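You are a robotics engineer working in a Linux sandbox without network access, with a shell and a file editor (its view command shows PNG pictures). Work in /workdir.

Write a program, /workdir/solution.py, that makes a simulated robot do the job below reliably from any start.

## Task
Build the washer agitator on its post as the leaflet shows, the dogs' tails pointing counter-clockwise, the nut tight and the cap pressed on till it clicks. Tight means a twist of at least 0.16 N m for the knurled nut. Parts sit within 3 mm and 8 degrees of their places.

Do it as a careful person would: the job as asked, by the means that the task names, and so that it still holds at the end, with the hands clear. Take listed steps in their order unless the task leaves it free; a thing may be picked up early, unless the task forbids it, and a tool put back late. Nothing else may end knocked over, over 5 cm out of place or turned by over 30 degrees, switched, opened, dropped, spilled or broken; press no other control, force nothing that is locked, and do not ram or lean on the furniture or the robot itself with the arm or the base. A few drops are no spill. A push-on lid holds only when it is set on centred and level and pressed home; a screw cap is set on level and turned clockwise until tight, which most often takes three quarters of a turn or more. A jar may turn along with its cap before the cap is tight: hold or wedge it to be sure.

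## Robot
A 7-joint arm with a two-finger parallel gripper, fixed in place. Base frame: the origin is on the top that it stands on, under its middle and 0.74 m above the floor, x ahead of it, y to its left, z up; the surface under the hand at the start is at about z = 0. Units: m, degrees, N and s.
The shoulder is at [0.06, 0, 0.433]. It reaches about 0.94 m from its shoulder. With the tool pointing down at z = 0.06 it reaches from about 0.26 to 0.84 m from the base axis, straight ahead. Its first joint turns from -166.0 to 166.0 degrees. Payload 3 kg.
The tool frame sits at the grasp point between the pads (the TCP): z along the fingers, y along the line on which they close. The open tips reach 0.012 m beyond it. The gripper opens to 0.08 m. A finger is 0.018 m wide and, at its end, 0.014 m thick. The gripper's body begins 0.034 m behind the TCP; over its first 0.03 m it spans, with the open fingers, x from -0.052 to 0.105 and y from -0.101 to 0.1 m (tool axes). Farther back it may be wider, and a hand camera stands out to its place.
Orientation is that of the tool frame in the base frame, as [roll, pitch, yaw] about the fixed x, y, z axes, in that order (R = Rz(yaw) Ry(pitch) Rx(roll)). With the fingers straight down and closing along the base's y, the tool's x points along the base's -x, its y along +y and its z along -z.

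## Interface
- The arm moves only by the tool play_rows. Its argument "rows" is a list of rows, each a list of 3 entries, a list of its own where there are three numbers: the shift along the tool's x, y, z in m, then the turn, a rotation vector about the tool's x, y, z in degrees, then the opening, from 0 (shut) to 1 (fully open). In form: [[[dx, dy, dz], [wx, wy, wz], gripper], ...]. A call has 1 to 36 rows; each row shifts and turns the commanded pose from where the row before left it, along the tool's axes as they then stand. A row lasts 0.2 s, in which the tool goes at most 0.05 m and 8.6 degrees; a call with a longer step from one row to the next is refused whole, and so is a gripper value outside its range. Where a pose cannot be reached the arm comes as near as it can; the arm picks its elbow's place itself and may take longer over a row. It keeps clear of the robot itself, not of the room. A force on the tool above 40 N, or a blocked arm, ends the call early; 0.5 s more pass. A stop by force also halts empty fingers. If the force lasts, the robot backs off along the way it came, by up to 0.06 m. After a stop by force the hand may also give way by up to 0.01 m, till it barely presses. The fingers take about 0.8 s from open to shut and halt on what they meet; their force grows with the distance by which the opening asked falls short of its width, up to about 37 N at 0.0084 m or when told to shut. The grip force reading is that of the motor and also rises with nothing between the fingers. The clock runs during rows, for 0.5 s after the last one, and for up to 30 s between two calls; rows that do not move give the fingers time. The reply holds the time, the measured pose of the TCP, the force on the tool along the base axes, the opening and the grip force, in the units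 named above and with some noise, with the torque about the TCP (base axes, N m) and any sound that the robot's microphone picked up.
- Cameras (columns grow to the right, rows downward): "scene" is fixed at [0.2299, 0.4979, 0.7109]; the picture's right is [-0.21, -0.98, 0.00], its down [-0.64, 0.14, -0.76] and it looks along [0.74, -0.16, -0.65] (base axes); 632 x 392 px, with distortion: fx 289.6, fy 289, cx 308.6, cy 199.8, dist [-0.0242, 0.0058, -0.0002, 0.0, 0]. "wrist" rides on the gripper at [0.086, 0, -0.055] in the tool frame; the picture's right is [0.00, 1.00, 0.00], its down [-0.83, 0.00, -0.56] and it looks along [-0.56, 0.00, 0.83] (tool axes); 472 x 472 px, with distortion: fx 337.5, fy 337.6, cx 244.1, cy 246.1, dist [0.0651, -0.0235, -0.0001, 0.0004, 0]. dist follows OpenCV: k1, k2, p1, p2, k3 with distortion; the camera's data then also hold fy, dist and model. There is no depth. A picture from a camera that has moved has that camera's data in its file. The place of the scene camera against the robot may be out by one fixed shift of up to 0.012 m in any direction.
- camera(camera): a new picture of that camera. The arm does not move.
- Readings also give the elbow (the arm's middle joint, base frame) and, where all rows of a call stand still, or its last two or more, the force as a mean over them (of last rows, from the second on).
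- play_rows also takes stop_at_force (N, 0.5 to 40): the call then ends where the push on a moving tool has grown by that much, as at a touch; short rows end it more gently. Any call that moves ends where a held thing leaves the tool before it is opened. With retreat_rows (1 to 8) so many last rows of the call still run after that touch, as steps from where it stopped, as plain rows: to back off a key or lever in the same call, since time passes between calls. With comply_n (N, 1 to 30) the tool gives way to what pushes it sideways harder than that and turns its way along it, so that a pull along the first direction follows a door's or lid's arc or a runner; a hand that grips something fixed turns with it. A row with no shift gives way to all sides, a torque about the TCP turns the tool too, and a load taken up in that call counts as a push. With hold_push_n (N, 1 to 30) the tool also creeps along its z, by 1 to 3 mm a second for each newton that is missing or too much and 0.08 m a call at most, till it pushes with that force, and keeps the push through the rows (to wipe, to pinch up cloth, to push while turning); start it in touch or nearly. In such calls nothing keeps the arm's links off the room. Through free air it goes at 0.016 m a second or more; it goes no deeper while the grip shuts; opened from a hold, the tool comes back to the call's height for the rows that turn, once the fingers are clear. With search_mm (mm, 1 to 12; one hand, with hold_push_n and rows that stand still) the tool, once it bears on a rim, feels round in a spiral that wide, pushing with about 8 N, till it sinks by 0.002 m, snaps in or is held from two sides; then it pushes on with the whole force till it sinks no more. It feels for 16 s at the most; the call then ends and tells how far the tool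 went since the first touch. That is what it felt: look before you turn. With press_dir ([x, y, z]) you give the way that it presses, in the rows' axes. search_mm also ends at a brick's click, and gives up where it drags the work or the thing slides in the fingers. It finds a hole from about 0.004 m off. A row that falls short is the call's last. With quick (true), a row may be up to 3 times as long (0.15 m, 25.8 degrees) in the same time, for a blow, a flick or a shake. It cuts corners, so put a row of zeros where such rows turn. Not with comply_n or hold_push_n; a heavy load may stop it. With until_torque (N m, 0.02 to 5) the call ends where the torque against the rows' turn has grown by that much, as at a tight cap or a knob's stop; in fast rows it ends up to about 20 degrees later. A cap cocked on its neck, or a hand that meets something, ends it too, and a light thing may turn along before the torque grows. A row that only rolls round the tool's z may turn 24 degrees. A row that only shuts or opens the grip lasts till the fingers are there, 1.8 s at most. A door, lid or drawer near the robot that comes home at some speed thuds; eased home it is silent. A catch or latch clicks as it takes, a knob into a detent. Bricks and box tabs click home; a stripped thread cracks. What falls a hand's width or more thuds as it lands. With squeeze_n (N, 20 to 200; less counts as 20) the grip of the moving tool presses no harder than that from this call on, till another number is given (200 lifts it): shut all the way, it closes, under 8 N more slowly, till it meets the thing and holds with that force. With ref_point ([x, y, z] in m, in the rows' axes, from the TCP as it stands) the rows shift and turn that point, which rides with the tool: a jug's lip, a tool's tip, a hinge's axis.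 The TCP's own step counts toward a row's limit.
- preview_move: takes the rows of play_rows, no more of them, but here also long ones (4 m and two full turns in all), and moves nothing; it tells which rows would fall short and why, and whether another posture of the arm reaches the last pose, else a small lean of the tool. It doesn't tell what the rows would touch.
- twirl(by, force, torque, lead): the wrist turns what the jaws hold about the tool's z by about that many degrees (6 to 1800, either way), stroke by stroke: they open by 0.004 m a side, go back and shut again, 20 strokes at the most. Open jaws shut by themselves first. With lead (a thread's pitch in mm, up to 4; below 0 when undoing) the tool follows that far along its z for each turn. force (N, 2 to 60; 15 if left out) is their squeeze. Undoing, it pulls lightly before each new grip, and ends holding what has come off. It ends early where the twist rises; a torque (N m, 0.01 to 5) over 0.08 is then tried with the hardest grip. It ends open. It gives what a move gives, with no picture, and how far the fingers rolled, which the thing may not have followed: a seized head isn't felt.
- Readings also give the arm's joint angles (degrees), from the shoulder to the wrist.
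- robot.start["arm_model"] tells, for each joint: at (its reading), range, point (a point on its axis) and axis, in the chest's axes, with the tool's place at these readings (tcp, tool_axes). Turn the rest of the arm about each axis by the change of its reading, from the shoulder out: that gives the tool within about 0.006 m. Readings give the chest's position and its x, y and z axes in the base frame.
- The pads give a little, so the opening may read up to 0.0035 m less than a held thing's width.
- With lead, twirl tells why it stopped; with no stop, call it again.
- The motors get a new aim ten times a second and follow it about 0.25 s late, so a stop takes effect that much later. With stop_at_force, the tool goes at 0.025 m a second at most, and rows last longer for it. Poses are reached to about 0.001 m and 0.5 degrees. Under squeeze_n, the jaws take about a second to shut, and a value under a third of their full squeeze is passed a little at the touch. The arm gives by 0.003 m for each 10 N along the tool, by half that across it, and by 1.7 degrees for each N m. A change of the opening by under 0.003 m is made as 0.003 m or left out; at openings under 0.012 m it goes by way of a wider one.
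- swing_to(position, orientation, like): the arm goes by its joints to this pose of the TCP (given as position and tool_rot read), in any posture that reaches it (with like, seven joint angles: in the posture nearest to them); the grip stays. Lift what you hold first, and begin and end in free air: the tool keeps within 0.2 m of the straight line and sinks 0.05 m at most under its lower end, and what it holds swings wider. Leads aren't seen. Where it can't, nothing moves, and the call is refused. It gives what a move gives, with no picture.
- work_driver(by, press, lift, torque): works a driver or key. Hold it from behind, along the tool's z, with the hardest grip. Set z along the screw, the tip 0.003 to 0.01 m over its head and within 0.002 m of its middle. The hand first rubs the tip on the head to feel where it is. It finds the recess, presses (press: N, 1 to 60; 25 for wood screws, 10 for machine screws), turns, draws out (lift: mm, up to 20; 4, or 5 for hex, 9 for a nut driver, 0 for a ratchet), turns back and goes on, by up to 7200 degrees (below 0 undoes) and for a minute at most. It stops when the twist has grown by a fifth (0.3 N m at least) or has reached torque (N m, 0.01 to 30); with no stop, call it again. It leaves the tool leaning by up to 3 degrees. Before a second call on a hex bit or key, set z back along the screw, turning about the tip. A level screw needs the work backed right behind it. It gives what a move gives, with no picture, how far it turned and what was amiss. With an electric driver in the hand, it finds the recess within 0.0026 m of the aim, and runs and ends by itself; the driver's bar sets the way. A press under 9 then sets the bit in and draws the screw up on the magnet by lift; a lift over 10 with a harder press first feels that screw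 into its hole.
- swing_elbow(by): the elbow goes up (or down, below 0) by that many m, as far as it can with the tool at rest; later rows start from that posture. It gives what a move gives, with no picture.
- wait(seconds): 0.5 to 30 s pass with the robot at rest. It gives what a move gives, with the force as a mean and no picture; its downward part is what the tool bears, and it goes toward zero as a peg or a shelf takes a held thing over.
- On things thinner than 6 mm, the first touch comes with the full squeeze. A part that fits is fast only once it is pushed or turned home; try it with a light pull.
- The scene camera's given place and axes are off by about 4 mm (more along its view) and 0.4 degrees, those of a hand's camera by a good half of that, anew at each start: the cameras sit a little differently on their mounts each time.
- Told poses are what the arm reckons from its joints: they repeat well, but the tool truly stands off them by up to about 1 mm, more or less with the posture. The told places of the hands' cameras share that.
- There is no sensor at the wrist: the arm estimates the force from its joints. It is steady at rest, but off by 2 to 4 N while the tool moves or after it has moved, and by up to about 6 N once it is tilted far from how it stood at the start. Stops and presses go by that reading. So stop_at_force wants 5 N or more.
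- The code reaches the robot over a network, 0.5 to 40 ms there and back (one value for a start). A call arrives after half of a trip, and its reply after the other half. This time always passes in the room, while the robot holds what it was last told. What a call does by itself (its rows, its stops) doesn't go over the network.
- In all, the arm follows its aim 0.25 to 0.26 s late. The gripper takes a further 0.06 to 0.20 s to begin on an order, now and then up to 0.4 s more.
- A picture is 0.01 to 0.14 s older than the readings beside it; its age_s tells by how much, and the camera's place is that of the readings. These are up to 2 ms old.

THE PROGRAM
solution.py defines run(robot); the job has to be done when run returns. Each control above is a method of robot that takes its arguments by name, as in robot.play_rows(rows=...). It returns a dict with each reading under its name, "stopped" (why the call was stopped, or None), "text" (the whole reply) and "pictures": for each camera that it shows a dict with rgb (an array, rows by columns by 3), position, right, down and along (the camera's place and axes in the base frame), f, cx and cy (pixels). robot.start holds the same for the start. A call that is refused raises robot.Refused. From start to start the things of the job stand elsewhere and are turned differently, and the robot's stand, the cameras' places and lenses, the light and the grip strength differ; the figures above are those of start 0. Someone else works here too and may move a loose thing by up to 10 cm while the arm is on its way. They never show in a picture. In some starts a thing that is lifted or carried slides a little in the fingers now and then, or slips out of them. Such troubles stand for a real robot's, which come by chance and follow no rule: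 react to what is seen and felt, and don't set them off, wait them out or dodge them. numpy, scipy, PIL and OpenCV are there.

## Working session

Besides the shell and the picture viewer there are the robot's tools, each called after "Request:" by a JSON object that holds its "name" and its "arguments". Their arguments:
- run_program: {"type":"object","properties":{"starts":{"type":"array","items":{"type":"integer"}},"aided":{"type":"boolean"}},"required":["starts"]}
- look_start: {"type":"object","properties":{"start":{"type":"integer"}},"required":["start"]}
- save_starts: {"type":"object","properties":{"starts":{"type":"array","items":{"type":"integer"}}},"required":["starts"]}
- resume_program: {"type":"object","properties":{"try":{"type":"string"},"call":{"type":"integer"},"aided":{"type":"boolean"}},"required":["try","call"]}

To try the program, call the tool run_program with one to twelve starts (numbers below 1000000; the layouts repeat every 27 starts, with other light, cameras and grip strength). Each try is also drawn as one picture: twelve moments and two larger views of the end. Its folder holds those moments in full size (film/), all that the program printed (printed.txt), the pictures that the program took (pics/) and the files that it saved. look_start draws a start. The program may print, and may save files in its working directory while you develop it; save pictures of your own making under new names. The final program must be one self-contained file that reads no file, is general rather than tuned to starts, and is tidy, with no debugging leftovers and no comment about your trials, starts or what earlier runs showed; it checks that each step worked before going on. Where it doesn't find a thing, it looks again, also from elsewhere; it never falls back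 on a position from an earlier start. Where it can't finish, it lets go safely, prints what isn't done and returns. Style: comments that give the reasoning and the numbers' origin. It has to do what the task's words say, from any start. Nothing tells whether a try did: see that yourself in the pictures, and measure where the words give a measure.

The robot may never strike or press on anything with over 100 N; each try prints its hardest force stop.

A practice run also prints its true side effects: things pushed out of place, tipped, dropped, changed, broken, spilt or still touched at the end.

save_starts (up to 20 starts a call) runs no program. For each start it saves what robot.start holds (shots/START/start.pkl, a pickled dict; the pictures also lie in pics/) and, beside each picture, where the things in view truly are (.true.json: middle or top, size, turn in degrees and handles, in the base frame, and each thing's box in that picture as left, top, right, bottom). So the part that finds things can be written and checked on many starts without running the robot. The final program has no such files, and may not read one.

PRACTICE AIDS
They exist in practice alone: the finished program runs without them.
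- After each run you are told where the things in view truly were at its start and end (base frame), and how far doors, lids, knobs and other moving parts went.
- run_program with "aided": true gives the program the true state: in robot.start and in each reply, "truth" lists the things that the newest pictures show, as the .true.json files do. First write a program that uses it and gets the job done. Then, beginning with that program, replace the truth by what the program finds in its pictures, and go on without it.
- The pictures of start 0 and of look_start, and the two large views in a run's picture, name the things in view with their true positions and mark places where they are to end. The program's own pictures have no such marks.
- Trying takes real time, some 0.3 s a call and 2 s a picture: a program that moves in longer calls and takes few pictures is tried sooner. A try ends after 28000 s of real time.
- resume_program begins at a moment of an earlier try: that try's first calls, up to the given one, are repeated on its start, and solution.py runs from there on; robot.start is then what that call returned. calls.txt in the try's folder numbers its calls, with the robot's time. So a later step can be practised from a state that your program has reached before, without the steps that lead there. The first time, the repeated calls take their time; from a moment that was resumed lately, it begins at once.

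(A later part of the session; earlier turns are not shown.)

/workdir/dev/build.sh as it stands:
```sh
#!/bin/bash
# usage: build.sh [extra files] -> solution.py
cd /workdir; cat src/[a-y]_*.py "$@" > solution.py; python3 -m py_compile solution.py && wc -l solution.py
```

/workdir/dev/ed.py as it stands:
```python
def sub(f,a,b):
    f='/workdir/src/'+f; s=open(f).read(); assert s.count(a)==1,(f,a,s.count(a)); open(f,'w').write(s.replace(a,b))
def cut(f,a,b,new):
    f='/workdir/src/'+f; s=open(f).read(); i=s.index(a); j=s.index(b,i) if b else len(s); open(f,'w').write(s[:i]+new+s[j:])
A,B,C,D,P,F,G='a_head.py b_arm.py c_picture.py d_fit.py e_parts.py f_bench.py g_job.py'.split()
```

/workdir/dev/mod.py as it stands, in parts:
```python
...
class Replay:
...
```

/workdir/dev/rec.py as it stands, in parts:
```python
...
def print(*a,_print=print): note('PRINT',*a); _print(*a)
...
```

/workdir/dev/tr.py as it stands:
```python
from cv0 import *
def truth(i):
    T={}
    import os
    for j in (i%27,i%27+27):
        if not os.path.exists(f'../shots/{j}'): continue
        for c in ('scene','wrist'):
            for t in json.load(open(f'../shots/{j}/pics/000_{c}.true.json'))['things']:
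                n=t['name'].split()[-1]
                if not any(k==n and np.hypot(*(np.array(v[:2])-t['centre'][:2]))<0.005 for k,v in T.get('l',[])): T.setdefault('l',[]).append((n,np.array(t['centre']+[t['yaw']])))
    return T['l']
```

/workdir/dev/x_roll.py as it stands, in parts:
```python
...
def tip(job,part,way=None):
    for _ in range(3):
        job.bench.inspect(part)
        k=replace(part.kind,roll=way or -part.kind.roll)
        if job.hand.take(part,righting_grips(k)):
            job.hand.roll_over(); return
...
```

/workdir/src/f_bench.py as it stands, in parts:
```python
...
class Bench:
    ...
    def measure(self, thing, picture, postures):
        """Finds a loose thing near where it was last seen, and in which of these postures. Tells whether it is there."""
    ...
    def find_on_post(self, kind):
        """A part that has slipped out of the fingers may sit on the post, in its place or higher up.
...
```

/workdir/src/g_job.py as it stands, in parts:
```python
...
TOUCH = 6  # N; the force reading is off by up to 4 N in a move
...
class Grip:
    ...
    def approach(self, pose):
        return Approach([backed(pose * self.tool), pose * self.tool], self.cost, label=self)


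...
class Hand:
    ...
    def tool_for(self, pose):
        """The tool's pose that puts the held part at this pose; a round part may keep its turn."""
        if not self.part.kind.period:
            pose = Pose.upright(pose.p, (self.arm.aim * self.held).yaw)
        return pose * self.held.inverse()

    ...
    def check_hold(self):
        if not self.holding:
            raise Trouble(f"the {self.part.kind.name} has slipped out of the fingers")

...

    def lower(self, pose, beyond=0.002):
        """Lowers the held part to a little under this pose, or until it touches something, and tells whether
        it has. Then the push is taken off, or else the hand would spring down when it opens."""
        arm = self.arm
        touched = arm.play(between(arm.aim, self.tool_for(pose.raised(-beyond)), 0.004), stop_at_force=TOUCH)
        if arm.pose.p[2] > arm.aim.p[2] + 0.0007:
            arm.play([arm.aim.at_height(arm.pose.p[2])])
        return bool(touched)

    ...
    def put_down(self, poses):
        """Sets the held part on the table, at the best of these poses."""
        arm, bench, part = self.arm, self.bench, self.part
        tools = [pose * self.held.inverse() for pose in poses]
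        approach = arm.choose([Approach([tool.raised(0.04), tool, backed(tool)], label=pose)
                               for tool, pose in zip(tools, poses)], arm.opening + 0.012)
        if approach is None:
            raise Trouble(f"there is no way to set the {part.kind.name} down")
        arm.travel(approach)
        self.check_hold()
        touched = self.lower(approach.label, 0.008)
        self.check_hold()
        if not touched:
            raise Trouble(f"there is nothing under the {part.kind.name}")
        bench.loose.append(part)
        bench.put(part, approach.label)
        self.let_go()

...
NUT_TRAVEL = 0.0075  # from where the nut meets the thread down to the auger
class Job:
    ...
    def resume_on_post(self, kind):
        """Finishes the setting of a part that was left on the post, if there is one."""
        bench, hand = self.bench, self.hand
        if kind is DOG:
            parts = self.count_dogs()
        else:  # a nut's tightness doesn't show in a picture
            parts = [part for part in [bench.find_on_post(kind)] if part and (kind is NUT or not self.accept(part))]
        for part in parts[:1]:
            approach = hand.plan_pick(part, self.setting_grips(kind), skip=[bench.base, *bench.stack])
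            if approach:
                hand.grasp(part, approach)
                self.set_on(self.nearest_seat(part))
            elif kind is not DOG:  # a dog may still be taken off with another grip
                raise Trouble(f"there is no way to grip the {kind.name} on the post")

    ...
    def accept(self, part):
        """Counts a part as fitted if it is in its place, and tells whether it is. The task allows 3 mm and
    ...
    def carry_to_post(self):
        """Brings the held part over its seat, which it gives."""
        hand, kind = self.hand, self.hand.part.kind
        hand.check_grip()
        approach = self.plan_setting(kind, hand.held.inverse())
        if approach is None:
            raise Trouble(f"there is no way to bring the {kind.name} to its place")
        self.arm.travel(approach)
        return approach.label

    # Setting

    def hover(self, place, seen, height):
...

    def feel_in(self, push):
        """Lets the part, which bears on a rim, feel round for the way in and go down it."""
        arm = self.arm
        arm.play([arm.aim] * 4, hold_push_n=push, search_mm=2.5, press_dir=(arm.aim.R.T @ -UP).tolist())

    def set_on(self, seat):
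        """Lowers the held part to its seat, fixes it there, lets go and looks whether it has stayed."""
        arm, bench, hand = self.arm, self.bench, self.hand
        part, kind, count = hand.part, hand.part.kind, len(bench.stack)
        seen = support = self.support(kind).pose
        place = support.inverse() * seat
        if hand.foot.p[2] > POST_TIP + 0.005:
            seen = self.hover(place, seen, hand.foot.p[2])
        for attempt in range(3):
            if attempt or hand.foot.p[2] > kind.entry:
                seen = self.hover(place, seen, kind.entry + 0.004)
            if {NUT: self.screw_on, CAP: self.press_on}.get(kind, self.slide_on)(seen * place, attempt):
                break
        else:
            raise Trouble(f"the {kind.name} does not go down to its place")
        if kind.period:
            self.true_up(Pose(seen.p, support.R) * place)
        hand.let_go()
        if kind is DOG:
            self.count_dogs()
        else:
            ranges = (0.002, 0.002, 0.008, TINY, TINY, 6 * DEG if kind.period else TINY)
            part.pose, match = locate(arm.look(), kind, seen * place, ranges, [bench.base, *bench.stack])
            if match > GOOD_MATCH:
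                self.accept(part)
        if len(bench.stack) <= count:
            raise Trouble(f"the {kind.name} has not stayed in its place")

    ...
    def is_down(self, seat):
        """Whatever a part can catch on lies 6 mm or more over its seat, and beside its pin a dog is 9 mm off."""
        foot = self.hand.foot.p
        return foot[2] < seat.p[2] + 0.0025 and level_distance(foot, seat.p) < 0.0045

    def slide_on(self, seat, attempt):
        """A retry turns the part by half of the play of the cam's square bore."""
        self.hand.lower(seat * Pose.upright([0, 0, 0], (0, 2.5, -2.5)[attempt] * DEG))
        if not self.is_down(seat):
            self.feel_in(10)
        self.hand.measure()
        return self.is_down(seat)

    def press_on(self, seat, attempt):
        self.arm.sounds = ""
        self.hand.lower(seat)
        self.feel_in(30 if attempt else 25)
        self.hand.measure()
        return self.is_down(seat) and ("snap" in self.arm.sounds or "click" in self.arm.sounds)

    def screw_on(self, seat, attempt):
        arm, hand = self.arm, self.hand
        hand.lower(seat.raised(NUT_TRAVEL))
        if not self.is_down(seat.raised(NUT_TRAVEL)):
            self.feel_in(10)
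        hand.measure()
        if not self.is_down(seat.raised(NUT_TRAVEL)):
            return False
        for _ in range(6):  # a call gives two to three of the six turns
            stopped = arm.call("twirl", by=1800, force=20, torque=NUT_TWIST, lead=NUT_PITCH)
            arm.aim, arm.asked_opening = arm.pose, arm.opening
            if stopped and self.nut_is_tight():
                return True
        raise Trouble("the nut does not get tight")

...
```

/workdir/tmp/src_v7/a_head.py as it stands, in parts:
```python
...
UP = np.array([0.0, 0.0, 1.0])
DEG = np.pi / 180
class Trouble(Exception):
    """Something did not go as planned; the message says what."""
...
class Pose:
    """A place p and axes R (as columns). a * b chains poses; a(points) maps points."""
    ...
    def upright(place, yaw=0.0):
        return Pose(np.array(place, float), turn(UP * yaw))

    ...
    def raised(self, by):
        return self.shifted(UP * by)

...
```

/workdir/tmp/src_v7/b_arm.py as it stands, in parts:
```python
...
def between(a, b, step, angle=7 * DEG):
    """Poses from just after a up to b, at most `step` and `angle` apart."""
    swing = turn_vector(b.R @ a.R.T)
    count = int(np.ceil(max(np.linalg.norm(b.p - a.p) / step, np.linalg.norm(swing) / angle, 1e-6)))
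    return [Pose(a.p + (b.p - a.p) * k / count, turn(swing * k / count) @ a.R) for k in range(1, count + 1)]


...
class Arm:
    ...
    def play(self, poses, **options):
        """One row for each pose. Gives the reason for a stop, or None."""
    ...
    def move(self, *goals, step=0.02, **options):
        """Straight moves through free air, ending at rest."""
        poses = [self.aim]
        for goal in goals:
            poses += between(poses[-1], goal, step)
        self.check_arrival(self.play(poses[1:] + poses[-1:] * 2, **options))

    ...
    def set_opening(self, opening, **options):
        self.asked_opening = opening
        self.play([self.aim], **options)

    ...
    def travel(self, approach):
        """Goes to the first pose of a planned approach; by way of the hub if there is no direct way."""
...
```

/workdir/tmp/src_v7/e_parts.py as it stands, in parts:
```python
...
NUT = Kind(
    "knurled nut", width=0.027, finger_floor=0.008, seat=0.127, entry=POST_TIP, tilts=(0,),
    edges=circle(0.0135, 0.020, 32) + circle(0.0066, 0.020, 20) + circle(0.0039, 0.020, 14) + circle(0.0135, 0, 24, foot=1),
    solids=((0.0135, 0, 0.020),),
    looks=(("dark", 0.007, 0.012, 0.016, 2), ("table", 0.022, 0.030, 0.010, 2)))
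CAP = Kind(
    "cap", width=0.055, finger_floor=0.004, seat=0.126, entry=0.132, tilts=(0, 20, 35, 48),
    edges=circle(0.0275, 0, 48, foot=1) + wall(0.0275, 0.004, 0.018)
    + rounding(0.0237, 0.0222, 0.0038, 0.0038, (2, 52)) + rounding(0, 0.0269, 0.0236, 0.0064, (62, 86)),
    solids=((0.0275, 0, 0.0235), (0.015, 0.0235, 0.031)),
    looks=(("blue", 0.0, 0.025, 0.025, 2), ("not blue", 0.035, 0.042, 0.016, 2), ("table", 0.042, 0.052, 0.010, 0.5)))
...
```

```bash
cd /workdir; for r in 032_start23 032_start24; do echo == $r; grep -n -E "postures|TROUBLE|PRINT|SETUP|roll_over|relocate|put_aside" runs/$r/notes.txt | sed -E 's/ lean0.0 d\[.*r\[[^]]*\]//' | cut -c1-150; done
```

```text
== 032_start23
20: L3 #24 et dog m1.00 p[427.2 384.0 0.2] yaw170.8 postures 1.00 0.75 0.69 0.92
23: L5 #26 et dog m1.00 p[426.9 384.2 0.2] yaw169.9 postures 1.00 0.63 0.55 0.86
24:relocate ratchet dog 
46: L9 #44 et dog m1.00 p[-40.2 444.0 0.2] yaw-89.2 postures 1.00 0.73 0.69 0.94
48: L10 #46 et dog m1.00 p[-40.2 443.5 0.2] yaw-89.4 postures 1.00 0.54 0.50 0.84
60:roll_over
72: L14 #65 et dog m1.00 p[429.7 548.5 0.2] yaw-10.4 postures 1.00 0.76 0.73 0.87
76: L17 #67 et dog m1.00 p[429.4 548.4 0.2] yaw-11.0 postures 1.00 0.50 0.57 0.85
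88:roll_over
99: L21 #85 et dog m1.00 p[251.0 658.9 0.2] yaw98.1 postures 1.00 0.71 0.66 0.92
102: L23 #87 et dog m0.99 p[251.0 658.6 0.2] yaw97.4 postures 0.99 0.51 0.53 0.83
111:TROUBLE in pick: the ratchet dog is not where it was
112:PRINT setup the ratchet dog is not where it was
119: L26 #98 et dog m1.00 p[251.3 659.4 0.2] yaw97.6 postures 1.00 0.69 0.67 0.92
122: L28 #100 et dog m0.98 p[250.9 659.7 0.2] yaw97.5 postures 0.98 0.46 0.53 0.85
123:relocate ratchet dog 
143: L32 #116 et dog m1.00 p[229.5 713.8 0.2] yaw150.5 postures 1.00 0.76 0.71 0.91
145: L33 #118 et dog m0.99 p[229.8 713.2 0.2] yaw149.8 postures 0.99 0.50 0.58 0.85
157:roll_over
166: L37 #134 ed nut m0.83 p[95.2 457.3 0.2] yaw-0.0 postures 0.83 0.48
169: L39 #136 ed nut m0.92 p[95.7 457.2 0.2] yaw0.0 postures 0.92 0.52
181:roll_over
186:TROUBLE in put_down: there is nothing under the knurled nut
187:TROUBLE in roll_over: there is nothing under the knurled nut
188:PRINT setup there is nothing under the knurled nut
190:put_aside
199:SETUP DONE
280: L64 #222 et dog m1.00 p[238.8 724.4 0.2] yaw-175.0 postures 0.57 1.00 1.00 0.57
282: L65 #224 et dog m0.95 p[239.3 724.4 0.2] yaw-174.3 postures 0.52 0.95 0.82 0.60
295:TROUBLE in pick: the ratchet dog can't be made out in the hand
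296:TROUBLE in install: the ratchet dog can't be made out in the hand
297:PRINT Fitting the ratchet dog: the ratchet dog can't be made out in the hand.
300:put_aside
325: L75 #255 et dog m1.00 p[239.0 724.5 0.2] yaw-174.6 postures 0.57 1.00 1.00 0.57
327: L76 #257 et dog m0.88 p[239.0 724.2 0.2] yaw-174.1 postures 0.51 0.88 0.71 0.55
339:roll_over
350: L80 #275 et dog m1.00 p[294.5 716.6 0.2] yaw1.9 postures 1.00 0.82 0.76 0.92
352: L81 #277 et dog m1.00 p[294.9 716.6 0.2] yaw1.6 postures 1.00 0.60 0.51 0.85
391: L96 #303 et dog m1.00 p[525.8 614.5 0.2] yaw116.0 postures 1.00 0.70 0.69 0.91
393: L97 #305 et dog m1.00 p[525.9 614.6 0.2] yaw117.3 postures 1.00 0.56 0.54 0.85
434: L113 #332 et dog m0.94 p[23.8 327.8 0.2] yaw-94.6 postures 0.56 0.85 0.94 0.55
437: L115 #334 et dog m0.82 p[38.2 326.8 0.2] yaw87.1 postures 0.43 0.82 0.76 0.43
449:roll_over
458: L119 #350 et dog m1.00 p[83.2 397.8 0.2] yaw-87.4 postures 1.00 0.67 0.77 0.89
461: L121 #352 et dog m0.94 p[83.0 397.4 0.2] yaw-88.2 postures 0.94 0.50 0.60 0.79
499: L136 #377 et dog m1.00 p[-26.4 436.9 0.2] yaw113.8 postures 0.58 1.00 1.00 0.61
502: L138 #379 et dog m0.92 p[-39.1 430.5 0.2] yaw-65.6 postures 0.45 0.85 0.92 0.44
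515:roll_over
526: L143 #397 et dog m1.00 p[47.0 377.8 0.2] yaw111.1 postures 1.00 0.69 0.64 0.91
528: L144 #399 et dog m0.96 p[47.3 377.8 0.2] yaw109.9 postures 0.96 0.51 0.54 0.82
534:TROUBLE in pick: the ratchet dog is not where it was
535:TROUBLE in install: the ratchet dog is not where it was
536:PRINT Fitting the ratchet dog: the ratchet dog is not where it was.
560: L151 #422 et dog m1.00 p[29.4 469.0 0.2] yaw79.3 postures 1.00 0.71 0.69 0.89
563: L153 #424 et dog m1.00 p[29.3 469.1 0.2] yaw77.9 postures 1.00 0.48 0.57 0.85
670: L189 #503 ed nut m0.85 p[39.9 522.6 0.2] yaw-0.0 postures 0.85 0.53
672: L190 #505 ed nut m0.89 p[40.7 522.6 0.2] yaw-0.0 postures 0.89 0.50
741:TROUBLE in set_on: a move was cut short (out of reach)
742:TROUBLE in install: a move was cut short (out of reach)
743:PRINT Fitting the cap: a move was cut short (out of reach).
747:put_aside
814:PRINT The agitator is built.
== 032_start24
23: L3 #27 et dog m1.00 p[481.6 127.2 0.1] yaw91.4 postures 1.00 0.73 0.75 0.91
26: L5 #29 et dog m1.00 p[481.3 127.1 0.1] yaw91.4 postures 1.00 0.53 0.51 0.81
27:relocate ratchet dog 
47: L9 #45 et dog m1.00 p[719.9 148.9 0.1] yaw90.0 postures 1.00 0.75 0.72 0.89
49: L10 #47 et dog m1.00 p[719.5 149.1 0.1] yaw89.6 postures 1.00 0.52 0.57 0.85
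61:roll_over
72: L14 #65 et dog m1.00 p[585.8 163.7 0.1] yaw-6.8 postures 1.00 0.66 0.67 0.87
75: L16 #67 et dog m1.00 p[585.6 163.9 0.1] yaw-7.0 postures 1.00 0.48 0.56 0.84
87:roll_over
96: L20 #83 et dog m1.00 p[726.2 -109.0 0.1] yaw49.7 postures 1.00 0.71 0.69 0.92
100: L23 #85 et dog m0.92 p[726.0 -108.9 0.1] yaw49.1 postures 0.92 0.54 0.53 0.82
101:relocate ratchet dog 
121: L27 #101 et dog m1.00 p[779.7 77.3 0.1] yaw89.4 postures 1.00 0.70 0.78 0.87
124: L29 #103 et dog m1.00 p[779.5 77.4 0.1] yaw89.6 postures 1.00 0.56 0.59 0.85
136:roll_over
147: L33 #121 et dog m1.00 p[679.7 224.2 0.1] yaw84.5 postures 0.57 1.00 1.00 0.58
151: L36 #123 et dog m0.98 p[679.2 223.5 0.1] yaw83.5 postures 0.49 0.98 0.78 0.55
163:roll_over
174: L40 #141 ed nut m0.86 p[380.8 -126.4 0.1] yaw-0.0 postures 0.86 0.36
177: L42 #143 ed nut m0.95 p[380.6 -126.2 0.1] yaw-0.0 postures 0.95 0.43
178:relocate knurled nut 
200: L46 #161 ed nut m0.76 p[779.9 79.4 0.1] yaw0.0 postures 0.76 0.50
203: L48 #163 ed nut m0.88 p[779.8 79.6 0.1] yaw0.0 postures 0.88 0.46
215:roll_over
221:TROUBLE in put_down: there is nothing under the knurled nut
222:TROUBLE in roll_over: there is nothing under the knurled nut
223:PRINT setup there is nothing under the knurled nut
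225:put_aside
227:TROUBLE in put_down: there is no clear way for the arm
229:TROUBLE in put_down: there is no clear way for the arm
231:TROUBLE in put_down: there is no clear way for the arm
233:TROUBLE in put_down: there is no way to set the knurled nut down
235:TROUBLE in put_down: there is no clear way for the arm
240:SETUP DONE
328: L77 #250 et dog m1.00 p[449.6 217.4 0.1] yaw23.8 postures 0.55 1.00 0.97 0.56
331: L79 #252 et dog m1.00 p[449.2 217.1 0.1] yaw23.5 postures 0.59 1.00 0.82 0.60
343:roll_over
352: L83 #268 et dog m1.00 p[482.5 244.4 0.1] yaw-145.4 postures 1.00 0.73 0.75 0.85
354: L84 #270 et dog m1.00 p[482.1 244.7 0.1] yaw-146.6 postures 1.00 0.53 0.49 0.84
392: L99 #295 et dog m1.00 p[690.7 150.1 0.1] yaw-110.6 postures 0.53 1.00 1.00 0.54
396: L102 #297 et dog m0.96 p[690.2 150.3 0.1] yaw-109.9 postures 0.48 0.86 0.96 0.43
397:relocate ratchet dog 
407:TROUBLE in pick: the fingers did not close on the ratchet dog
408:TROUBLE in relocate: the fingers did not close on the ratchet dog
409:TROUBLE in install: the fingers did not close on the ratchet dog
410:PRINT Fitting the ratchet dog: the fingers did not close on the ratchet dog.
435: L110 #325 et dog m1.00 p[705.0 145.2 0.1] yaw-108.9 postures 0.55 1.00 1.00 0.57
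439: L113 #327 et dog m0.97 p[704.7 145.0 0.1] yaw-108.5 postures 0.48 0.84 0.97 0.44
440:relocate ratchet dog 
460: L117 #343 et dog m1.00 p[528.2 239.6 0.1] yaw179.7 postures 0.55 1.00 1.00 0.53
462: L118 #345 et dog m0.99 p[527.9 239.6 0.1] yaw180.0 postures 0.45 0.84 0.99 0.47
475:roll_over
484: L123 #361 et dog m1.00 p[529.6 231.6 0.1] yaw72.8 postures 1.00 0.69 0.69 0.85
486: L124 #363 et dog m0.99 p[529.3 231.4 0.1] yaw73.4 postures 0.99 0.57 0.52 0.78
526: L138 #391 et dog m1.00 p[675.7 223.8 0.1] yaw85.0 postures 0.91 0.66 0.63 1.00
528: L139 #393 et dog m0.98 p[675.3 223.9 0.1] yaw85.4 postures 0.85 0.51 0.52 0.98
540:roll_over
549: L143 #409 et dog m1.00 p[606.1 249.6 0.1] yaw-172.9 postures 0.53 1.00 0.97 0.60
551: L144 #411 et dog m1.00 p[605.1 250.2 0.1] yaw-173.1 postures 0.55 1.00 0.89 0.54
563:roll_over
574: L148 #429 et dog m1.00 p[461.7 243.8 0.1] yaw-146.2 postures 1.00 0.73 0.72 0.87
576: L149 #431 et dog m1.00 p[461.4 244.0 0.1] yaw-147.3 postures 1.00 0.47 0.48 0.86
618: L165 #459 et dog m1.00 p[799.8 -72.7 0.1] yaw173.7 postures 1.00 0.77 0.74 0.89
620: L166 #461 et dog m0.98 p[799.8 -72.7 0.1] yaw173.5 postures 0.98 0.49 0.47 0.82
726: L201 #540 ed nut m0.83 p[649.9 66.0 0.1] yaw-0.0 postures 0.83 0.40
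729: L202 #543 ed nut m0.92 p[650.2 66.3 0.1] yaw0.0 postures 0.92 0.46
801:PRINT The agitator is built.
```

```bash
cd /workdir; sed -n 169,198p runs/032_start23/notes.txt | cut -c1-230; echo; sed -n 728,748p runs/032_start23/notes.txt | cut -c1-330; echo; sed -n 396,408p runs/032_start24/notes.txt | cut -c1-200; sed -n 215,240p runs/032_start24/notes.txt | cut -c1-200
```

```text
 L39 #136 ed nut m0.92 p[95.7 457.2 0.2] yaw0.0 lean0.0 d[1.2 0.3 0.0] r[0. 0. 0.] postures 0.92 0.52
pick knurled nut 
  grip cost 0.5 heading 0 tilt 45
  #137 play_ 1  t235.7 p[99.2 455.8 78.4] F[1.1, -2.1, 0.9] o45.0 g0.1  
  #138 swing 0  t238.0 p[46.3 457.7 74.2] F[-1.6, -4.1, -0.5] o45.0 g0.0 [101, 39, 2, 126, -65, 51, -19] 
 L40 #139 ed nut m0.91 p[95.3 457.3 0.2] yaw0.0 lean0.0 d[-0.4 0.1 -0.0] r[ 0. -0. -0.]
  #140 play_ 6  t239.8 p[70.7 457.0 49.8] F[-0.1, -4.3, -1.2] o45.0 g0.0  
  #141 play_ 9 {'stop_at_force': 8} t242.1 p[95.4 457.1 25.3] F[-1.7, -2.2, -1.3] o45.0 g0.1  
 L41 #142 ed nut m0.78 p[95.2 457.2 0.2] yaw0.0 lean0.0 d[-0.1 -0.0 0.0] r[0. 0. 0.]
  #143 play_ 1  t243.8 p[95.3 456.8 25.3] F[-0.8, -2.3, -1.4] o26.8 g23.1  
  #144 play_ 7  t245.8 p[67.4 456.6 65.3] F[-1.0, -3.1, -1.8] o26.8 g23.7  
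 L42 #145 ed nut m0.67 p[67.3 456.7 40.4] yaw-0.0 lean0.6 d[0.1 -0.3 0.1] r[-0.  -0.5 -0. ]
roll_over
put_down 
  #146 swing 0  t251.1 p[40.2 522.8 57.8] F[-0.9, -2.9, -2.0] o26.8 g23.1 [92, 47, 0, 107, 2, 51, -179] 
  #147 play_ 10 {'stop_at_force': 6} t254.9 p[40.2 501.5 28.4] F[0.4, -1.0, 0.0] o26.8 g23.0  out of reach, approached as far as the arm can: row 10 (row 10: joint 5 at its end (1 is at the shoulder); short by 0.002 m and 3.0 degr
  #148 play_ 1  t255.6 p[40.2 501.6 30.0] F[1.2, -0.8, -0.3] o26.8 g23.1  
TROUBLE in put_down: there is nothing under the knurled nut
TROUBLE in roll_over: there is nothing under the knurled nut
PRINT setup there is nothing under the knurled nut
empty_hand
put_aside
put_down 
  #149 swing 0  t257.5 p[39.7 500.0 140.0] F[0.9, -0.1, -0.8] o26.8 g23.1 [36, 39, 48, 138, -159, 32, -47] 
  #150 swing 0  t261.6 p[40.1 523.5 140.0] F[1.5, -1.6, -3.4] o26.8 g23.1 [97, 46, 2, 94, -17, 83, -13] 
  #151 swing 0  t262.6 p[39.8 523.6 65.4] F[-0.1, -1.6, -3.8] o26.8 g22.9 [96, 56, 2, 90, -18, 78, -12] 
  #152 play_ 12 {'stop_at_force': 6} t265.5 p[40.1 523.0 25.7] F[-1.6, -2.7, -2.9] o26.8 g23.1  stopped in row 12: TOUCH
  #153 play_ 1  t266.5 p[40.1 523.0 25.6] F[-2.0, -2.5, -3.8] o36.9 g0.1  
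  #154 play_ 8  t268.6 p[14.6 566.2 74.8] F[-1.0, -3.4, -1.6] o36.9 g0.0  
  #155 play_ 1  t270.0 p[14.7 566.2 74.8] F[-0.9, -3.3, -1.6] o79.8 g0.1  

  #550 play_ 4 {'stop_at_force': 8} t1004.8 p[289.9 472.9 179.8] F[0.5, -1.4, 0.0] o54.6 g23.3  
 L204 #551 cap m0.89 p[290.0 473.7 161.9] yaw-30.0 lean0.7 d[-0.2 -0.0 -0.2] r[-0.   0.7  0. ]
 L205 #551 base m0.46 p[290.0 473.4 0.1] yaw-45.2 lean0.0 d[0.1 -0.2 -0.1] r[ 0.  -0.  -0.2]
  #552 play_ 3  t1006.0 p[289.9 473.0 179.7] F[0.5, -1.2, -0.3] o54.6 g22.7  
  #553 play_ 9 {'stop_at_force': 8} t1008.4 p[289.8 472.5 154.2] F[0.0, -1.4, -0.8] o54.6 g22.5  
 L206 #554 cap m0.85 p[290.0 473.1 136.4] yaw-30.0 lean0.2 d[0.0 0.0 0.1] r[ 0.  -0.3 -0. ]
 L207 #554 base m0.47 p[290.0 473.6 0.1] yaw-45.3 lean0.0 d[-0.1 -0.1 -0.1] r[ 0.  -0.  -0.3]
  #555 play_ 3  t1009.6 p[289.8 472.5 154.2] F[0.2, -1.6, -0.8] o54.6 g22.9  
press_on  
  #556 play_ 3 {'stop_at_force': 6} t1011.0 p[289.7 472.5 144.3] F[-0.5, -2.6, -2.3] o54.6 g23.0  stopped in row 3: TOUCH
  #557 play_ 4 {'hold_push_n': 25, 'search_mm': 2.5} t1028.0 p[289.2 472.0 144.1] F[1.2, -1.7, 9.1] o54.6 g23.4  the tool went since the first touch: [-0.0007, -0.0011, -0.0001]
 L208 #558 cap m0.96 p[289.4 472.6 126.3] yaw-31.2 lean0.2 d[0.1 -0.0 0.0] r[-0.1 -0.3 -0. ]
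  #559 play_ 5 {'stop_at_force': 8} t1029.6 p[287.7 471.3 149.0] F[-0.1, -1.5, 0.8] o54.6 g23.3  
TROUBLE in set_on: a move was cut short (out of reach)
TROUBLE in install: a move was cut short (out of reach)
PRINT Fitting the cap: a move was cut short (out of reach).
install cap  
empty_hand
  #560 play_ 7 {'stop_at_force': 12} t1031.5 p[288.0 471.2 172.4] F[-0.9, -1.4, -1.2] o54.6 g23.1  
put_aside
put_down 

 L102 #297 et dog m0.96 p[690.2 150.3 0.1] yaw-109.9 lean0.0 d[-2.7 -2.2 -0.0] r[ 0.  -0.  25.1] postures 0.48 0.86 0.96 0.43
relocate ratchet dog 
pick ratchet dog 
  grip cost 0.0 heading -110 tilt -0
  #298 play_ 1  t477.6 p[695.6 140.0 78.0] F[1.6, 1.8, -0.9] o44.9 g0.1  
  #299 swing 0  t478.4 p[696.6 147.6 84.3] F[0.7, 1.0, -1.2] o44.9 g0.1 [13, 50, 0, 99, 0, 32, -57] 
 L103 #300 et dog m1.00 p[690.1 150.4 0.1] yaw-109.2 lean0.0 d[-0.1 -0.1 0.0] r[0.  0.  0.6]
  #301 play_ 6  t480.2 p[696.5 147.9 49.1] F[1.2, 2.8, 2.1] o44.9 g0.1  
  #302 play_ 10 {'stop_at_force': 8} t482.8 p[696.4 148.1 13.7] F[0.3, 1.4, 0.3] o44.9 g0.1  
 L104 #303 et dog m0.82 p[689.8 150.1 0.1] yaw-108.1 lean0.0 d[0.4 -0.2 -0.0] r[0.  0.  1.2]
  #304 play_ 1  t484.0 p[699.3 148.7 24.3] F[-6.1, 1.5, 18.7] o15.0 g42.2  
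TROUBLE in pick: the fingers did not close on the ratchet dog
TROUBLE in relocate: the fingers did not close on the ratchet dog
roll_over
put_down 
  #173 swing 0  t279.6 p[762.5 80.0 100.0] F[0.4, 2.6, -2.6] o27.2 g42.0 [8, 52, -3, 102, -14, 1, 21] 
  #174 swing 0  t282.2 p[649.2 89.0 100.2] F[0.3, 0.9, -0.9] o27.2 g41.4 [19, 49, 0, 98, -49, 62, -35] 
  #175 swing 0  t283.1 p[649.1 90.0 57.9] F[-1.1, 1.7, -0.1] o27.2 g42.5 [20, 55, -1, 95, -50, 60, -33] 
  #176 play_ 11 {'stop_at_force': 6} t285.8 p[649.7 66.7 25.8] F[0.1, 0.7, -1.1] o27.2 g41.6  
TROUBLE in put_down: there is nothing under the knurled nut
TROUBLE in roll_over: there is nothing under the knurled nut
PRINT setup there is nothing under the knurled nut
empty_hand
put_aside
put_down 
TROUBLE in put_down: there is no clear way for the arm
put_down 
TROUBLE in put_down: there is no clear way for the arm
put_down 
TROUBLE in put_down: there is no clear way for the arm
put_down 
TROUBLE in put_down: there is no way to set the knurled nut down
put_down 
TROUBLE in put_down: there is no clear way for the arm
  #177 play_ 1 {'stop_at_force': 6} t292.1 p[649.6 66.1 25.0] F[1.8, 2.1, -1.4] o27.2 g41.3  stopped in row 1: TOUCH
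  #178 play_ 1  t293.1 p[649.6 66.2 24.9] F[2.0, 2.0, -1.8] o37.1 g0.1  
  #179 play_ 8  t295.2 p[649.1 36.6 88.4] F[1.6, 1.0, -1.4] o37.1 g0.0  
  #180 play_ 1  t296.4 p[649.1 36.6 88.3] F[1.7, 1.0, -1.4] o79.6 g0.0  
SETUP DONE
```

```bash
cd /workdir; grep -h -A4 "^press_on" runs/03[02]*/notes.txt runs/029*/notes.txt runs/028*/notes.txt | grep -v "^--" | sed -E "s/\{'[a-z_]*': [0-9]*(, 'search_mm': 2.5)?\}//; s/lean.*//; s/the tool went since the first touch/went/" | cut -c1-210 | grep -v "^press_on" | grep -v "play_ 1 " | head -60; cd dev; python3 - <<'E'
from mod import *
r=Replay('032_start23')
for k in (556,557,559): print(k, r.log[k][2]['text'][:900].replace('\n',' | '))
E
```

```text
  #395 play_ 4  t762.8 p[441.1 30.3 143.0] F[1.4, -1.9, -0.2] o55.5 g27.5  heard: snap | stopped in row 4: TOUCH
  #396 play_ 4  t769.3 p[440.3 30.6 142.5] F[2.6, -0.3, -0.5] o55.5 g28.5  went: [-0.0014, 0.0002, 0.0001] | stopped in row 4: it sank and bears again, or is held from two sides; the commanded pose is now the m
 L161 #397 cap m0.97 p[439.9 30.2 125.3] yaw0.3 
  #442 play_ 4  t824.8 p[489.1 28.9 144.9] F[1.7, -0.1, 1.6] o54.1 g42.8  stopped in row 4: TOUCH
  #443 play_ 4  t832.4 p[490.1 29.7 143.4] F[1.1, 1.4, 3.5] o54.1 g42.8  went: [0.0007, 0.0008, -0.0013] | heard: snap | stopped in row 4: it sank and bears again, or is held from two sides; the commanded pose 
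 L188 #444 cap m0.90 p[490.6 31.2 124.9] yaw14.4 
  #407 play_ 3  t776.3 p[438.7 79.9 143.8] F[0.8, 1.4, 1.2] o55.5 g28.1  heard: snap | stopped in row 3: TOUCH
  #408 play_ 4  t783.1 p[439.3 80.8 143.2] F[1.9, -1.6, -0.1] o55.5 g28.3  went: [0.0002, 0.0011, 0.0] | stopped in row 4: it sank and bears again, or is held from two sides; the commanded pose is now the measu
 L158 #409 cap m1.00 p[439.8 80.7 126.0] yaw-44.6 
  #333 play_ 3  t667.9 p[431.2 261.8 145.0] F[1.2, -0.7, 1.4] o55.3 g43.9  stopped in row 3: TOUCH
  #334 play_ 4  t681.7 p[431.2 261.6 143.5] F[0.7, -0.2, 5.9] o55.3 g44.4  went: [-0.0003, -0.0004, -0.0011] | heard: snap | stopped in row 4: it sank and bears again, or is held from two sides; the commanded p
 L141 #335 cap m0.93 p[431.5 261.4 125.6] yaw1.2 
  #556 play_ 3  t1011.0 p[289.7 472.5 144.3] F[-0.5, -2.6, -2.3] o54.6 g23.0  stopped in row 3: TOUCH
  #557 play_ 4  t1028.0 p[289.2 472.0 144.1] F[1.2, -1.7, 9.1] o54.6 g23.4  went: [-0.0007, -0.0011, -0.0001]
 L208 #558 cap m0.96 p[289.4 472.6 126.3] yaw-31.2 
  #559 play_ 5  t1029.6 p[287.7 471.3 149.0] F[-0.1, -1.5, 0.8] o54.6 g23.3  
  #605 play_ 3  t1100.3 p[290.2 473.5 144.8] F[-0.5, -2.8, -0.1] o54.6 g23.1  stopped in row 3: TOUCH
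  #606 play_ 4  t1106.9 p[288.7 473.7 143.5] F[-0.5, -3.2, 0.4] o54.4 g22.7  went: [-0.0014, -0.0002, -0.0012] | heard: snap | stopped in row 4: it sank and bears again, or is held from two sides; the commanded
 L229 #607 cap m0.82 p[289.0 473.8 125.5] yaw-75.1 
  #594 play_ 4  t1073.6 p[488.5 29.3 147.4] F[1.1, 3.0, 2.0] o54.1 g41.7  stopped in row 4: TOUCH
  #595 play_ 4  t1081.5 p[489.5 29.9 146.2] F[1.9, 3.3, 0.5] o54.1 g41.4  went: [0.0007, 0.0005, -0.0012] | heard: snap | stopped in row 4: it sank and bears again, or is held from two sides; the commanded pose
 L220 #596 cap m1.00 p[490.4 30.2 125.8] yaw-30.0 
  #309 play_ 3  t577.9 p[439.8 130.5 147.3] F[1.8, 0.9, -0.5] o55.2 g29.4  heard: snap | stopped in row 3: TOUCH
  #310 play_ 4  t584.4 p[439.9 129.4 147.0] F[1.5, 1.8, 1.5] o55.2 g28.7  went: [-0.0002, -0.0008, 0.0] | stopped in row 4: it sank and bears again, or is held from two sides; the commanded pose is now the meas
 L138 #311 cap m1.00 p[440.3 129.7 125.4] yaw-30.0 
  #325 play_ 3  t587.4 p[490.1 130.2 144.3] F[1.5, 1.8, -0.6] o55.4 g34.0  heard: snap | stopped in row 3: TOUCH
  #326 play_ 4  t593.1 p[490.0 129.1 144.1] F[1.4, 0.6, -1.3] o55.4 g34.3  went: [-0.0009, -0.0012, 0.0] | stopped in row 4: it sank and bears again, or is held from two sides; the commanded pose is now the mea
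 L153 #327 cap m0.88 p[490.0 129.7 125.8] yaw-59.9 
  #382 play_ 3  t689.3 p[489.6 30.0 148.1] F[0.6, 3.1, 4.9] o55.1 g42.7  
  #383 play_ 4  t692.5 p[490.0 29.3 146.9] F[1.7, 2.2, 2.2] o55.1 g42.6  went: [0.0, -0.0005, -0.001] | heard: snap | stopped in row 4: it sank and bears again, or is held from two sides; the commanded pose is 
 L189 #384 cap m0.81 p[490.8 29.5 123.9] yaw-14.8 
  #368 play_ 3  t703.4 p[489.5 129.6 143.9] F[-1.1, 0.5, 1.4] o55.3 g36.1  heard: snap | stopped in row 3: TOUCH
  #369 play_ 4  t710.0 p[489.6 130.6 143.6] F[-0.5, -0.3, 5.0] o55.3 g35.8  went: [-0.0004, 0.0009, -0.0001] | stopped in row 4: it sank and bears again, or is held from two sides; the commanded pose is now the
 L154 #370 cap m0.94 p[489.4 130.7 125.7] yaw0.8 
  #337 play_ 3  t621.7 p[539.8 29.2 145.3] F[0.0, 0.2, 2.1] o53.8 g31.7  stopped in row 3: TOUCH
  #338 play_ 4  t626.9 p[539.6 29.9 143.7] F[0.7, -0.4, 1.5] o53.8 g31.0  went: [-0.0001, 0.0005, -0.0011] | heard: snap | stopped in row 4: it sank and bears again, or is held from two sides; the commanded pos
 L149 #339 cap m0.93 p[540.8 31.3 124.9] yaw-44.9 
  #341 play_ 3  t612.5 p[438.8 -254.3 144.6] F[0.0, 0.5, 0.0] o54.9 g32.3  stopped in row 3: TOUCH
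  #342 play_ 4  t620.7 p[437.6 -254.6 143.4] F[-0.4, 1.6, 2.1] o54.9 g31.7  went: [-0.0014, -0.0003, -0.0011] | heard: snap | stopped in row 4: it sank and bears again, or is held from two sides; the commanded 
 L150 #343 cap m0.84 p[437.9 -255.2 125.9] yaw-0.0 
  #296 play_ 4  t549.1 p[489.3 129.8 146.9] F[1.9, 0.5, 0.9] o55.4 g26.9  stopped in row 4: TOUCH
  #297 play_ 4  t551.4 p[490.3 130.2 143.2] F[1.3, 0.8, 2.5] o55.4 g27.2  went: [0.0001, 0.0, -0.0009] | heard: snap | stopped in row 4: it sank and bears again, or is held from two sides; the commanded pose is
 L131 #298 cap m0.96 p[490.6 130.2 125.6] yaw0.0 
  #315 play_ 3  t587.5 p[488.7 29.6 144.7] F[0.1, 0.1, 1.0] o54.8 g39.1  stopped in row 3: TOUCH
  #316 play_ 4  t595.6 p[489.8 30.7 143.5] F[-0.3, -0.9, -0.2] o54.8 g38.9  went: [0.0009, 0.0007, -0.001] | heard: snap | stopped in row 4: it sank and bears again, or is held from two sides; the commanded pos
 L140 #317 cap m0.93 p[490.9 30.7 125.8] yaw14.8 
  #345 play_ 3  t616.1 p[540.8 29.5 145.1] F[-0.1, 0.2, 1.9] o54.3 g37.1  stopped in row 3: TOUCH
  #346 play_ 4  t620.6 p[539.9 30.9 144.0] F[1.0, -0.1, 0.8] o54.3 g36.9  went: [-0.0005, 0.0013, -0.0011] | heard: snap | stopped in row 4: it sank and bears again, or is held from two sides; the commanded pos
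 L147 #347 cap m0.92 p[540.3 31.7 126.2] yaw-45.2 
556 t: 1011.0 | position: [0.2897, 0.4725, 0.1443] | tool_rot: [-179.8, -0.2, -105.1] | wrist_force: [-0.5, -2.6, -2.3] | ft_torque: [0.09, -0.07, -0.11] | opening: 0.0546 | grasp_force: 23.0 | joint angles: [63.7, 27.1, 0.3, 130.9, -1.1, 22.1, -10.0] | elbow: [0.156, 0.1951, 0.6771] | joints allow a turn about the tool's z of: [170.0, -240.0] | chest position: [-0.0001, 0.0002, 0.4329] | chest axes: [[1.0, 0.0, 0.0], [0.0, 1.0, 0.0], [0.0, 0.0, 1.0]] | stopped in row 3: the force on the tool changed by as much as was asked; the commanded pose now lies on the row's line, as far along as the tool got
557 t: 1028.0 | position: [0.2892, 0.472, 0.1441] | tool_rot: [-179.8, 0.3, -106.3] | wrist_force: [1.2, -1.7, 9.1] | mean force: [-0.73, -2.39, 6.15] | ft_torque: [0.08, -0.06, -0.06] | opening: 0.0546 | grasp_force: 23.4 | joint angles: [62.5, 27.0, 1.4, 131.3, -2.0, 21.3, -8.1] | elbow: [0.1579, 0.1929, 0.677] | joints allow a turn about the tool's z of: [170.0, -240.0] | the tool went since the first touch: [-0.0007, -0.0011, -0.0001] | chest position: [-0.0001, 0.0001, 0.4329] | chest axes: [[1.0, 0.0, 0.0001], [0.0, 1.0, 0.0002], [-0.0001, -0.0002, 1.0]]
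559 t: 1029.6 | position: [0.2877, 0.4713, 0.149] | tool_rot: [-179.9, -0.5, -105.0] | wrist_force: [-0.1, -1.5, 0.8] | mean force: [0.19, -1.67, 0.77] | ft_torque: [-0.05, 0.09, -0.18] | opening: 0.0546 | grasp_force: 23.3 | joint angles: [62.3, 26.3, 1.7, 131.2, -2.4, 23.0, -9.0] | elbow: [0.157, 0.191, 0.6802] | joints allow a turn about the tool's z of: [170.0, -240.0] | chest position: [-0.0001, 0.0002, 0.4329] | chest axes: [[1.0, 0.0, 0.0], [0.0, 1.0, 0.0], [0.0, 0.0, 1.0]]
```

```bash
cd /workdir/dev; python3 - <<'E'
from ed import *
sub(G,'''    def lower(self, pose, beyond=0.002):
        """Lowers the held part to a little under this pose, or until it touches something, and tells whether
        it has. Then the push is taken off, or else the hand would spring down when it opens."""
        arm = self.arm
        touched = arm.play(between(arm.aim, self.tool_for(pose.raised(-beyond)), 0.004), stop_at_force=TOUCH)
''','''    def lower(self, pose, beyond=0.002, force=TOUCH, step=0.004):
        """Lowers the held part to a little under this pose, or until it meets this force, and tells whether
        it has. Then the push is taken off, or else the hand would spring down when it opens."""
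        arm = self.arm
        touched = arm.play(between(arm.aim, self.tool_for(pose.raised(-beyond)), step), stop_at_force=force)
''')
sub(G,'''        if not touched:
            raise Trouble(f"there is nothing under''','''        if not touched:
            arm.move(approach.poses[0])
            raise Trouble(f"there is nothing under''')
cut(G,'''    def feel_in(self, push):''','''    def set_on(''','''    def feel_in(self):
        """Lets the part, which bears on a rim, feel round for the way in and go down it. A search that runs
        out of time leaves the arm pushing, with its aim about 5 mm under the tool."""
        arm = self.arm
        if not arm.play([arm.aim] * 4, hold_push_n=10, search_mm=2.5, press_dir=(arm.aim.R.T @ -UP).tolist()):
            arm.play([arm.aim.raised(0.006)] * 3)
            arm.aim = arm.pose

''')
cut(G,'''    def slide_on(self, seat, attempt):''','''        for _ in range(6):  # a call gives''','''    def slide_on(self, seat, attempt):
        """A retry turns the part by half of the play of the cam's square bore."""
        self.hand.lower(seat * Pose.upright([0, 0, 0], (0, 2.5, -2.5)[attempt] * DEG))
        if not self.is_down(seat):
            self.feel_in()
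        self.hand.measure()
        return self.is_down(seat)

    def press_on(self, seat, attempt):
        """The cap snaps over its last millimetre with about 10 N. The arm gives by 9 mm under 30 N."""
        hand = self.hand
        if not self.slide_on(seat, attempt):
            return False
        hand.lower(hand.foot, beyond=0.011, force=30 if attempt else 20, step=0.001)
        hand.measure()
        return self.is_down(seat) and ("snap" in self.arm.sounds or "click" in self.arm.sounds)

    def screw_on(self, seat, attempt):
        arm = self.arm
        if not self.slide_on(seat.raised(NUT_TRAVEL), attempt):
            return False
''')
sub(G,'''        self.arm.travel(approach)
        return approach.label

    # Setting''','''        self.arm.travel(approach)
        self.arm.sounds = ""
        return approach.label

    # Setting''')
sub(G,'''        else:  # a nut's tightness doesn't show in a picture
            parts = [part for part in [bench.find_on_post(kind)] if part and (kind is NUT or not self.accept(part))]''',
'''        else:  # whether the nut is tight or the cap has clicked doesn't show in a picture
            parts = [part for part in [bench.find_on_post(kind)] if part and (kind in (NUT, CAP) or not self.accept(part))]''')
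E
sed -i 's/k=replace(part.kind,roll=way or -part.kind.roll)/k=replace(part.kind,roll=way or -part.kind.roll)\n        if part.kind is NUT: part.kind=replace(NUT,period=2*np.pi)/' x_roll.py; cat x_roll.py
```

```text
_sv=Bench.survey
JOB=[]
_ji=Job.__init__
def ji(self,robot): _ji(self,robot); JOB.append(self)
Job.__init__=ji
def tip(job,part,way=None):
    for _ in range(3):
        job.bench.inspect(part)
        k=replace(part.kind,roll=way or -part.kind.roll)
        if part.kind is NUT: part.kind=replace(NUT,period=2*np.pi)
        if job.hand.take(part,righting_grips(k)):
            job.hand.roll_over(); return
def sv(self):
    _sv(self); job=JOB[0]
    dogs=sorted(self.lying_about(DOG),key=lambda t:job.arm.kinematics.radius(t.pose.p))
    for args in ((dogs[0],1),(dogs[1],-1),(dogs[2],1),(dogs[2],None),(self.lying_about(NUT)[0],1)):
        try: tip(job,*args)
        except Trouble as t: print('setup',t); job.empty_hand()
    note('SETUP DONE'); self.survey_again(False)
Bench.survey=sv
```

```bash
cd /workdir/dev; sed -e 's/for args in .*/for args in ((self.lying_about(NUT)[0],1),):/' x_roll.py > x_nut.py; cat >> x_nut.py <<'E'
_po=Job.press_on; DONE=[]
def po(self,seat,attempt):
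    if not DONE:
        DONE.append(1); self.arm.set_opening(0.07); self.hand.check_hold()
    return _po(self,seat,attempt)
Job.press_on=po
E
cd /workdir; dev/build.sh dev/rec.py dev/x_nut.py
```

```text
1882 solution.py
```

Request:
{"name": "run_program", "arguments": {"starts": [25,26], "aided": true}}

```text
start 25: the program ran to its end; ended at 780 s after 502 calls; force stops 0; side effects: none; picture: runs/033_start25/film.png
truly, at the start (base frame, m): bearing ring middle [0.755, 0.094, 0.005], turned -109.0 degrees; ratchet cam middle [0.536, 0.257, 0.017], turned -46.0 degrees; ratchet dog middle [0.442, 0.256, 0.006], turned -113.0 degrees; ratchet dog middle [0.622, 0.18, 0.006], turned 93.0 degrees; ratchet dog middle [0.649, 0.218, 0.006], turned 79.0 degrees; ratchet dog middle [0.592, -0.039, 0.006], turned -102.0 degrees; dog keeper middle [0.86, 0.107, 0.008], turned 91.0 degrees; spiral auger middle [0.354, -0.037, 0.041], turned 152.0 degrees; knurled nut middle [0.27, 0.095, 0.01], turned -43.0 degrees; agitator cap middle [0.358, 0.24, 0.016], turned 104.0 degrees; leaflet middle [0.529, -0.274, 0.133], turned 172.0 degrees
truly, at the end (base frame, m): spiral auger middle [0.495, 0.079, 0.091], turned 167.0 degrees; knurled nut middle [0.708, 0.155, 0.01], turned 150.0 degrees; agitator cap middle [0.358, 0.24, 0.016], turned 104.0 degrees; leaflet middle [0.529, -0.274, 0.133], turned 172.0 degrees
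Fitting the knurled nut: the knurled nut is not where it was.
Fitting the knurled nut: the knurled nut is not where it was.
Fitting the knurled nut: the knurled nut is not where it was.
Fitting the knurled nut: the knurled nut is not where it was.
Fitting the knurled nut: the knurled nut is not where it was.
Fitting the knurled nut: the knurled nut is not where it was.
Fitting the knurled nut: the knurled nut is not where it was.
Fitting the knurled nut: the knurled nut is not where it was.
Stopped: fitting the knurled nut failed 8 times. Not done: knurled nut, cap.
calls 503 real 522 cpu 100

start 26: the program ran to its end; ended at 818 s after 534 calls; force stops 0; side effects: none; picture: runs/033_start26/film.png
truly, at the start (base frame, m): bearing ring middle [0.691, 0.133, 0.005], turned -87.0 degrees; ratchet cam middle [0.52, 0.335, 0.017], turned -29.0 degrees; ratchet dog middle [0.829, 0.244, 0.006], turned 77.0 degrees; ratchet dog middle [0.641, 0.328, 0.006], turned 114.0 degrees; ratchet dog middle [0.607, 0.286, 0.006], turned 113.0 degrees; ratchet dog middle [0.802, 0.294, 0.006], turned 125.0 degrees; dog keeper middle [0.58, -0.041, 0.008], turned -141.0 degrees; spiral auger middle [0.347, 0.029, 0.041], turned 39.0 degrees; knurled nut middle [0.427, 0.256, 0.01], turned -72.0 degrees; agitator cap middle [0.349, 0.188, 0.016], turned 95.0 degrees; leaflet middle [0.64, -0.215, 0.133], turned -179.0 degrees
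truly, at the end (base frame, m): spiral auger middle [0.536, 0.125, 0.091], turned 54.0 degrees; agitator cap middle [0.349, 0.188, 0.016], turned 95.0 degrees
Fitting the knurled nut: the knurled nut is not where it was.
Fitting the knurled nut: the knurled nut is not where it was.
Fitting the knurled nut: the knurled nut is not where it was.
Fitting the knurled nut: the knurled nut is not where it was.
Fitting the knurled nut: the knurled nut is not where it was.
Fitting the knurled nut: the knurled nut is not where it was.
Fitting the knurled nut: the knurled nut is not where it was.
Fitting the knurled nut: the knurled nut is not where it was.
Stopped: fitting the knurled nut failed 8 times. Not done: knurled nut, cap.
calls 535 real 541 cpu 109
```

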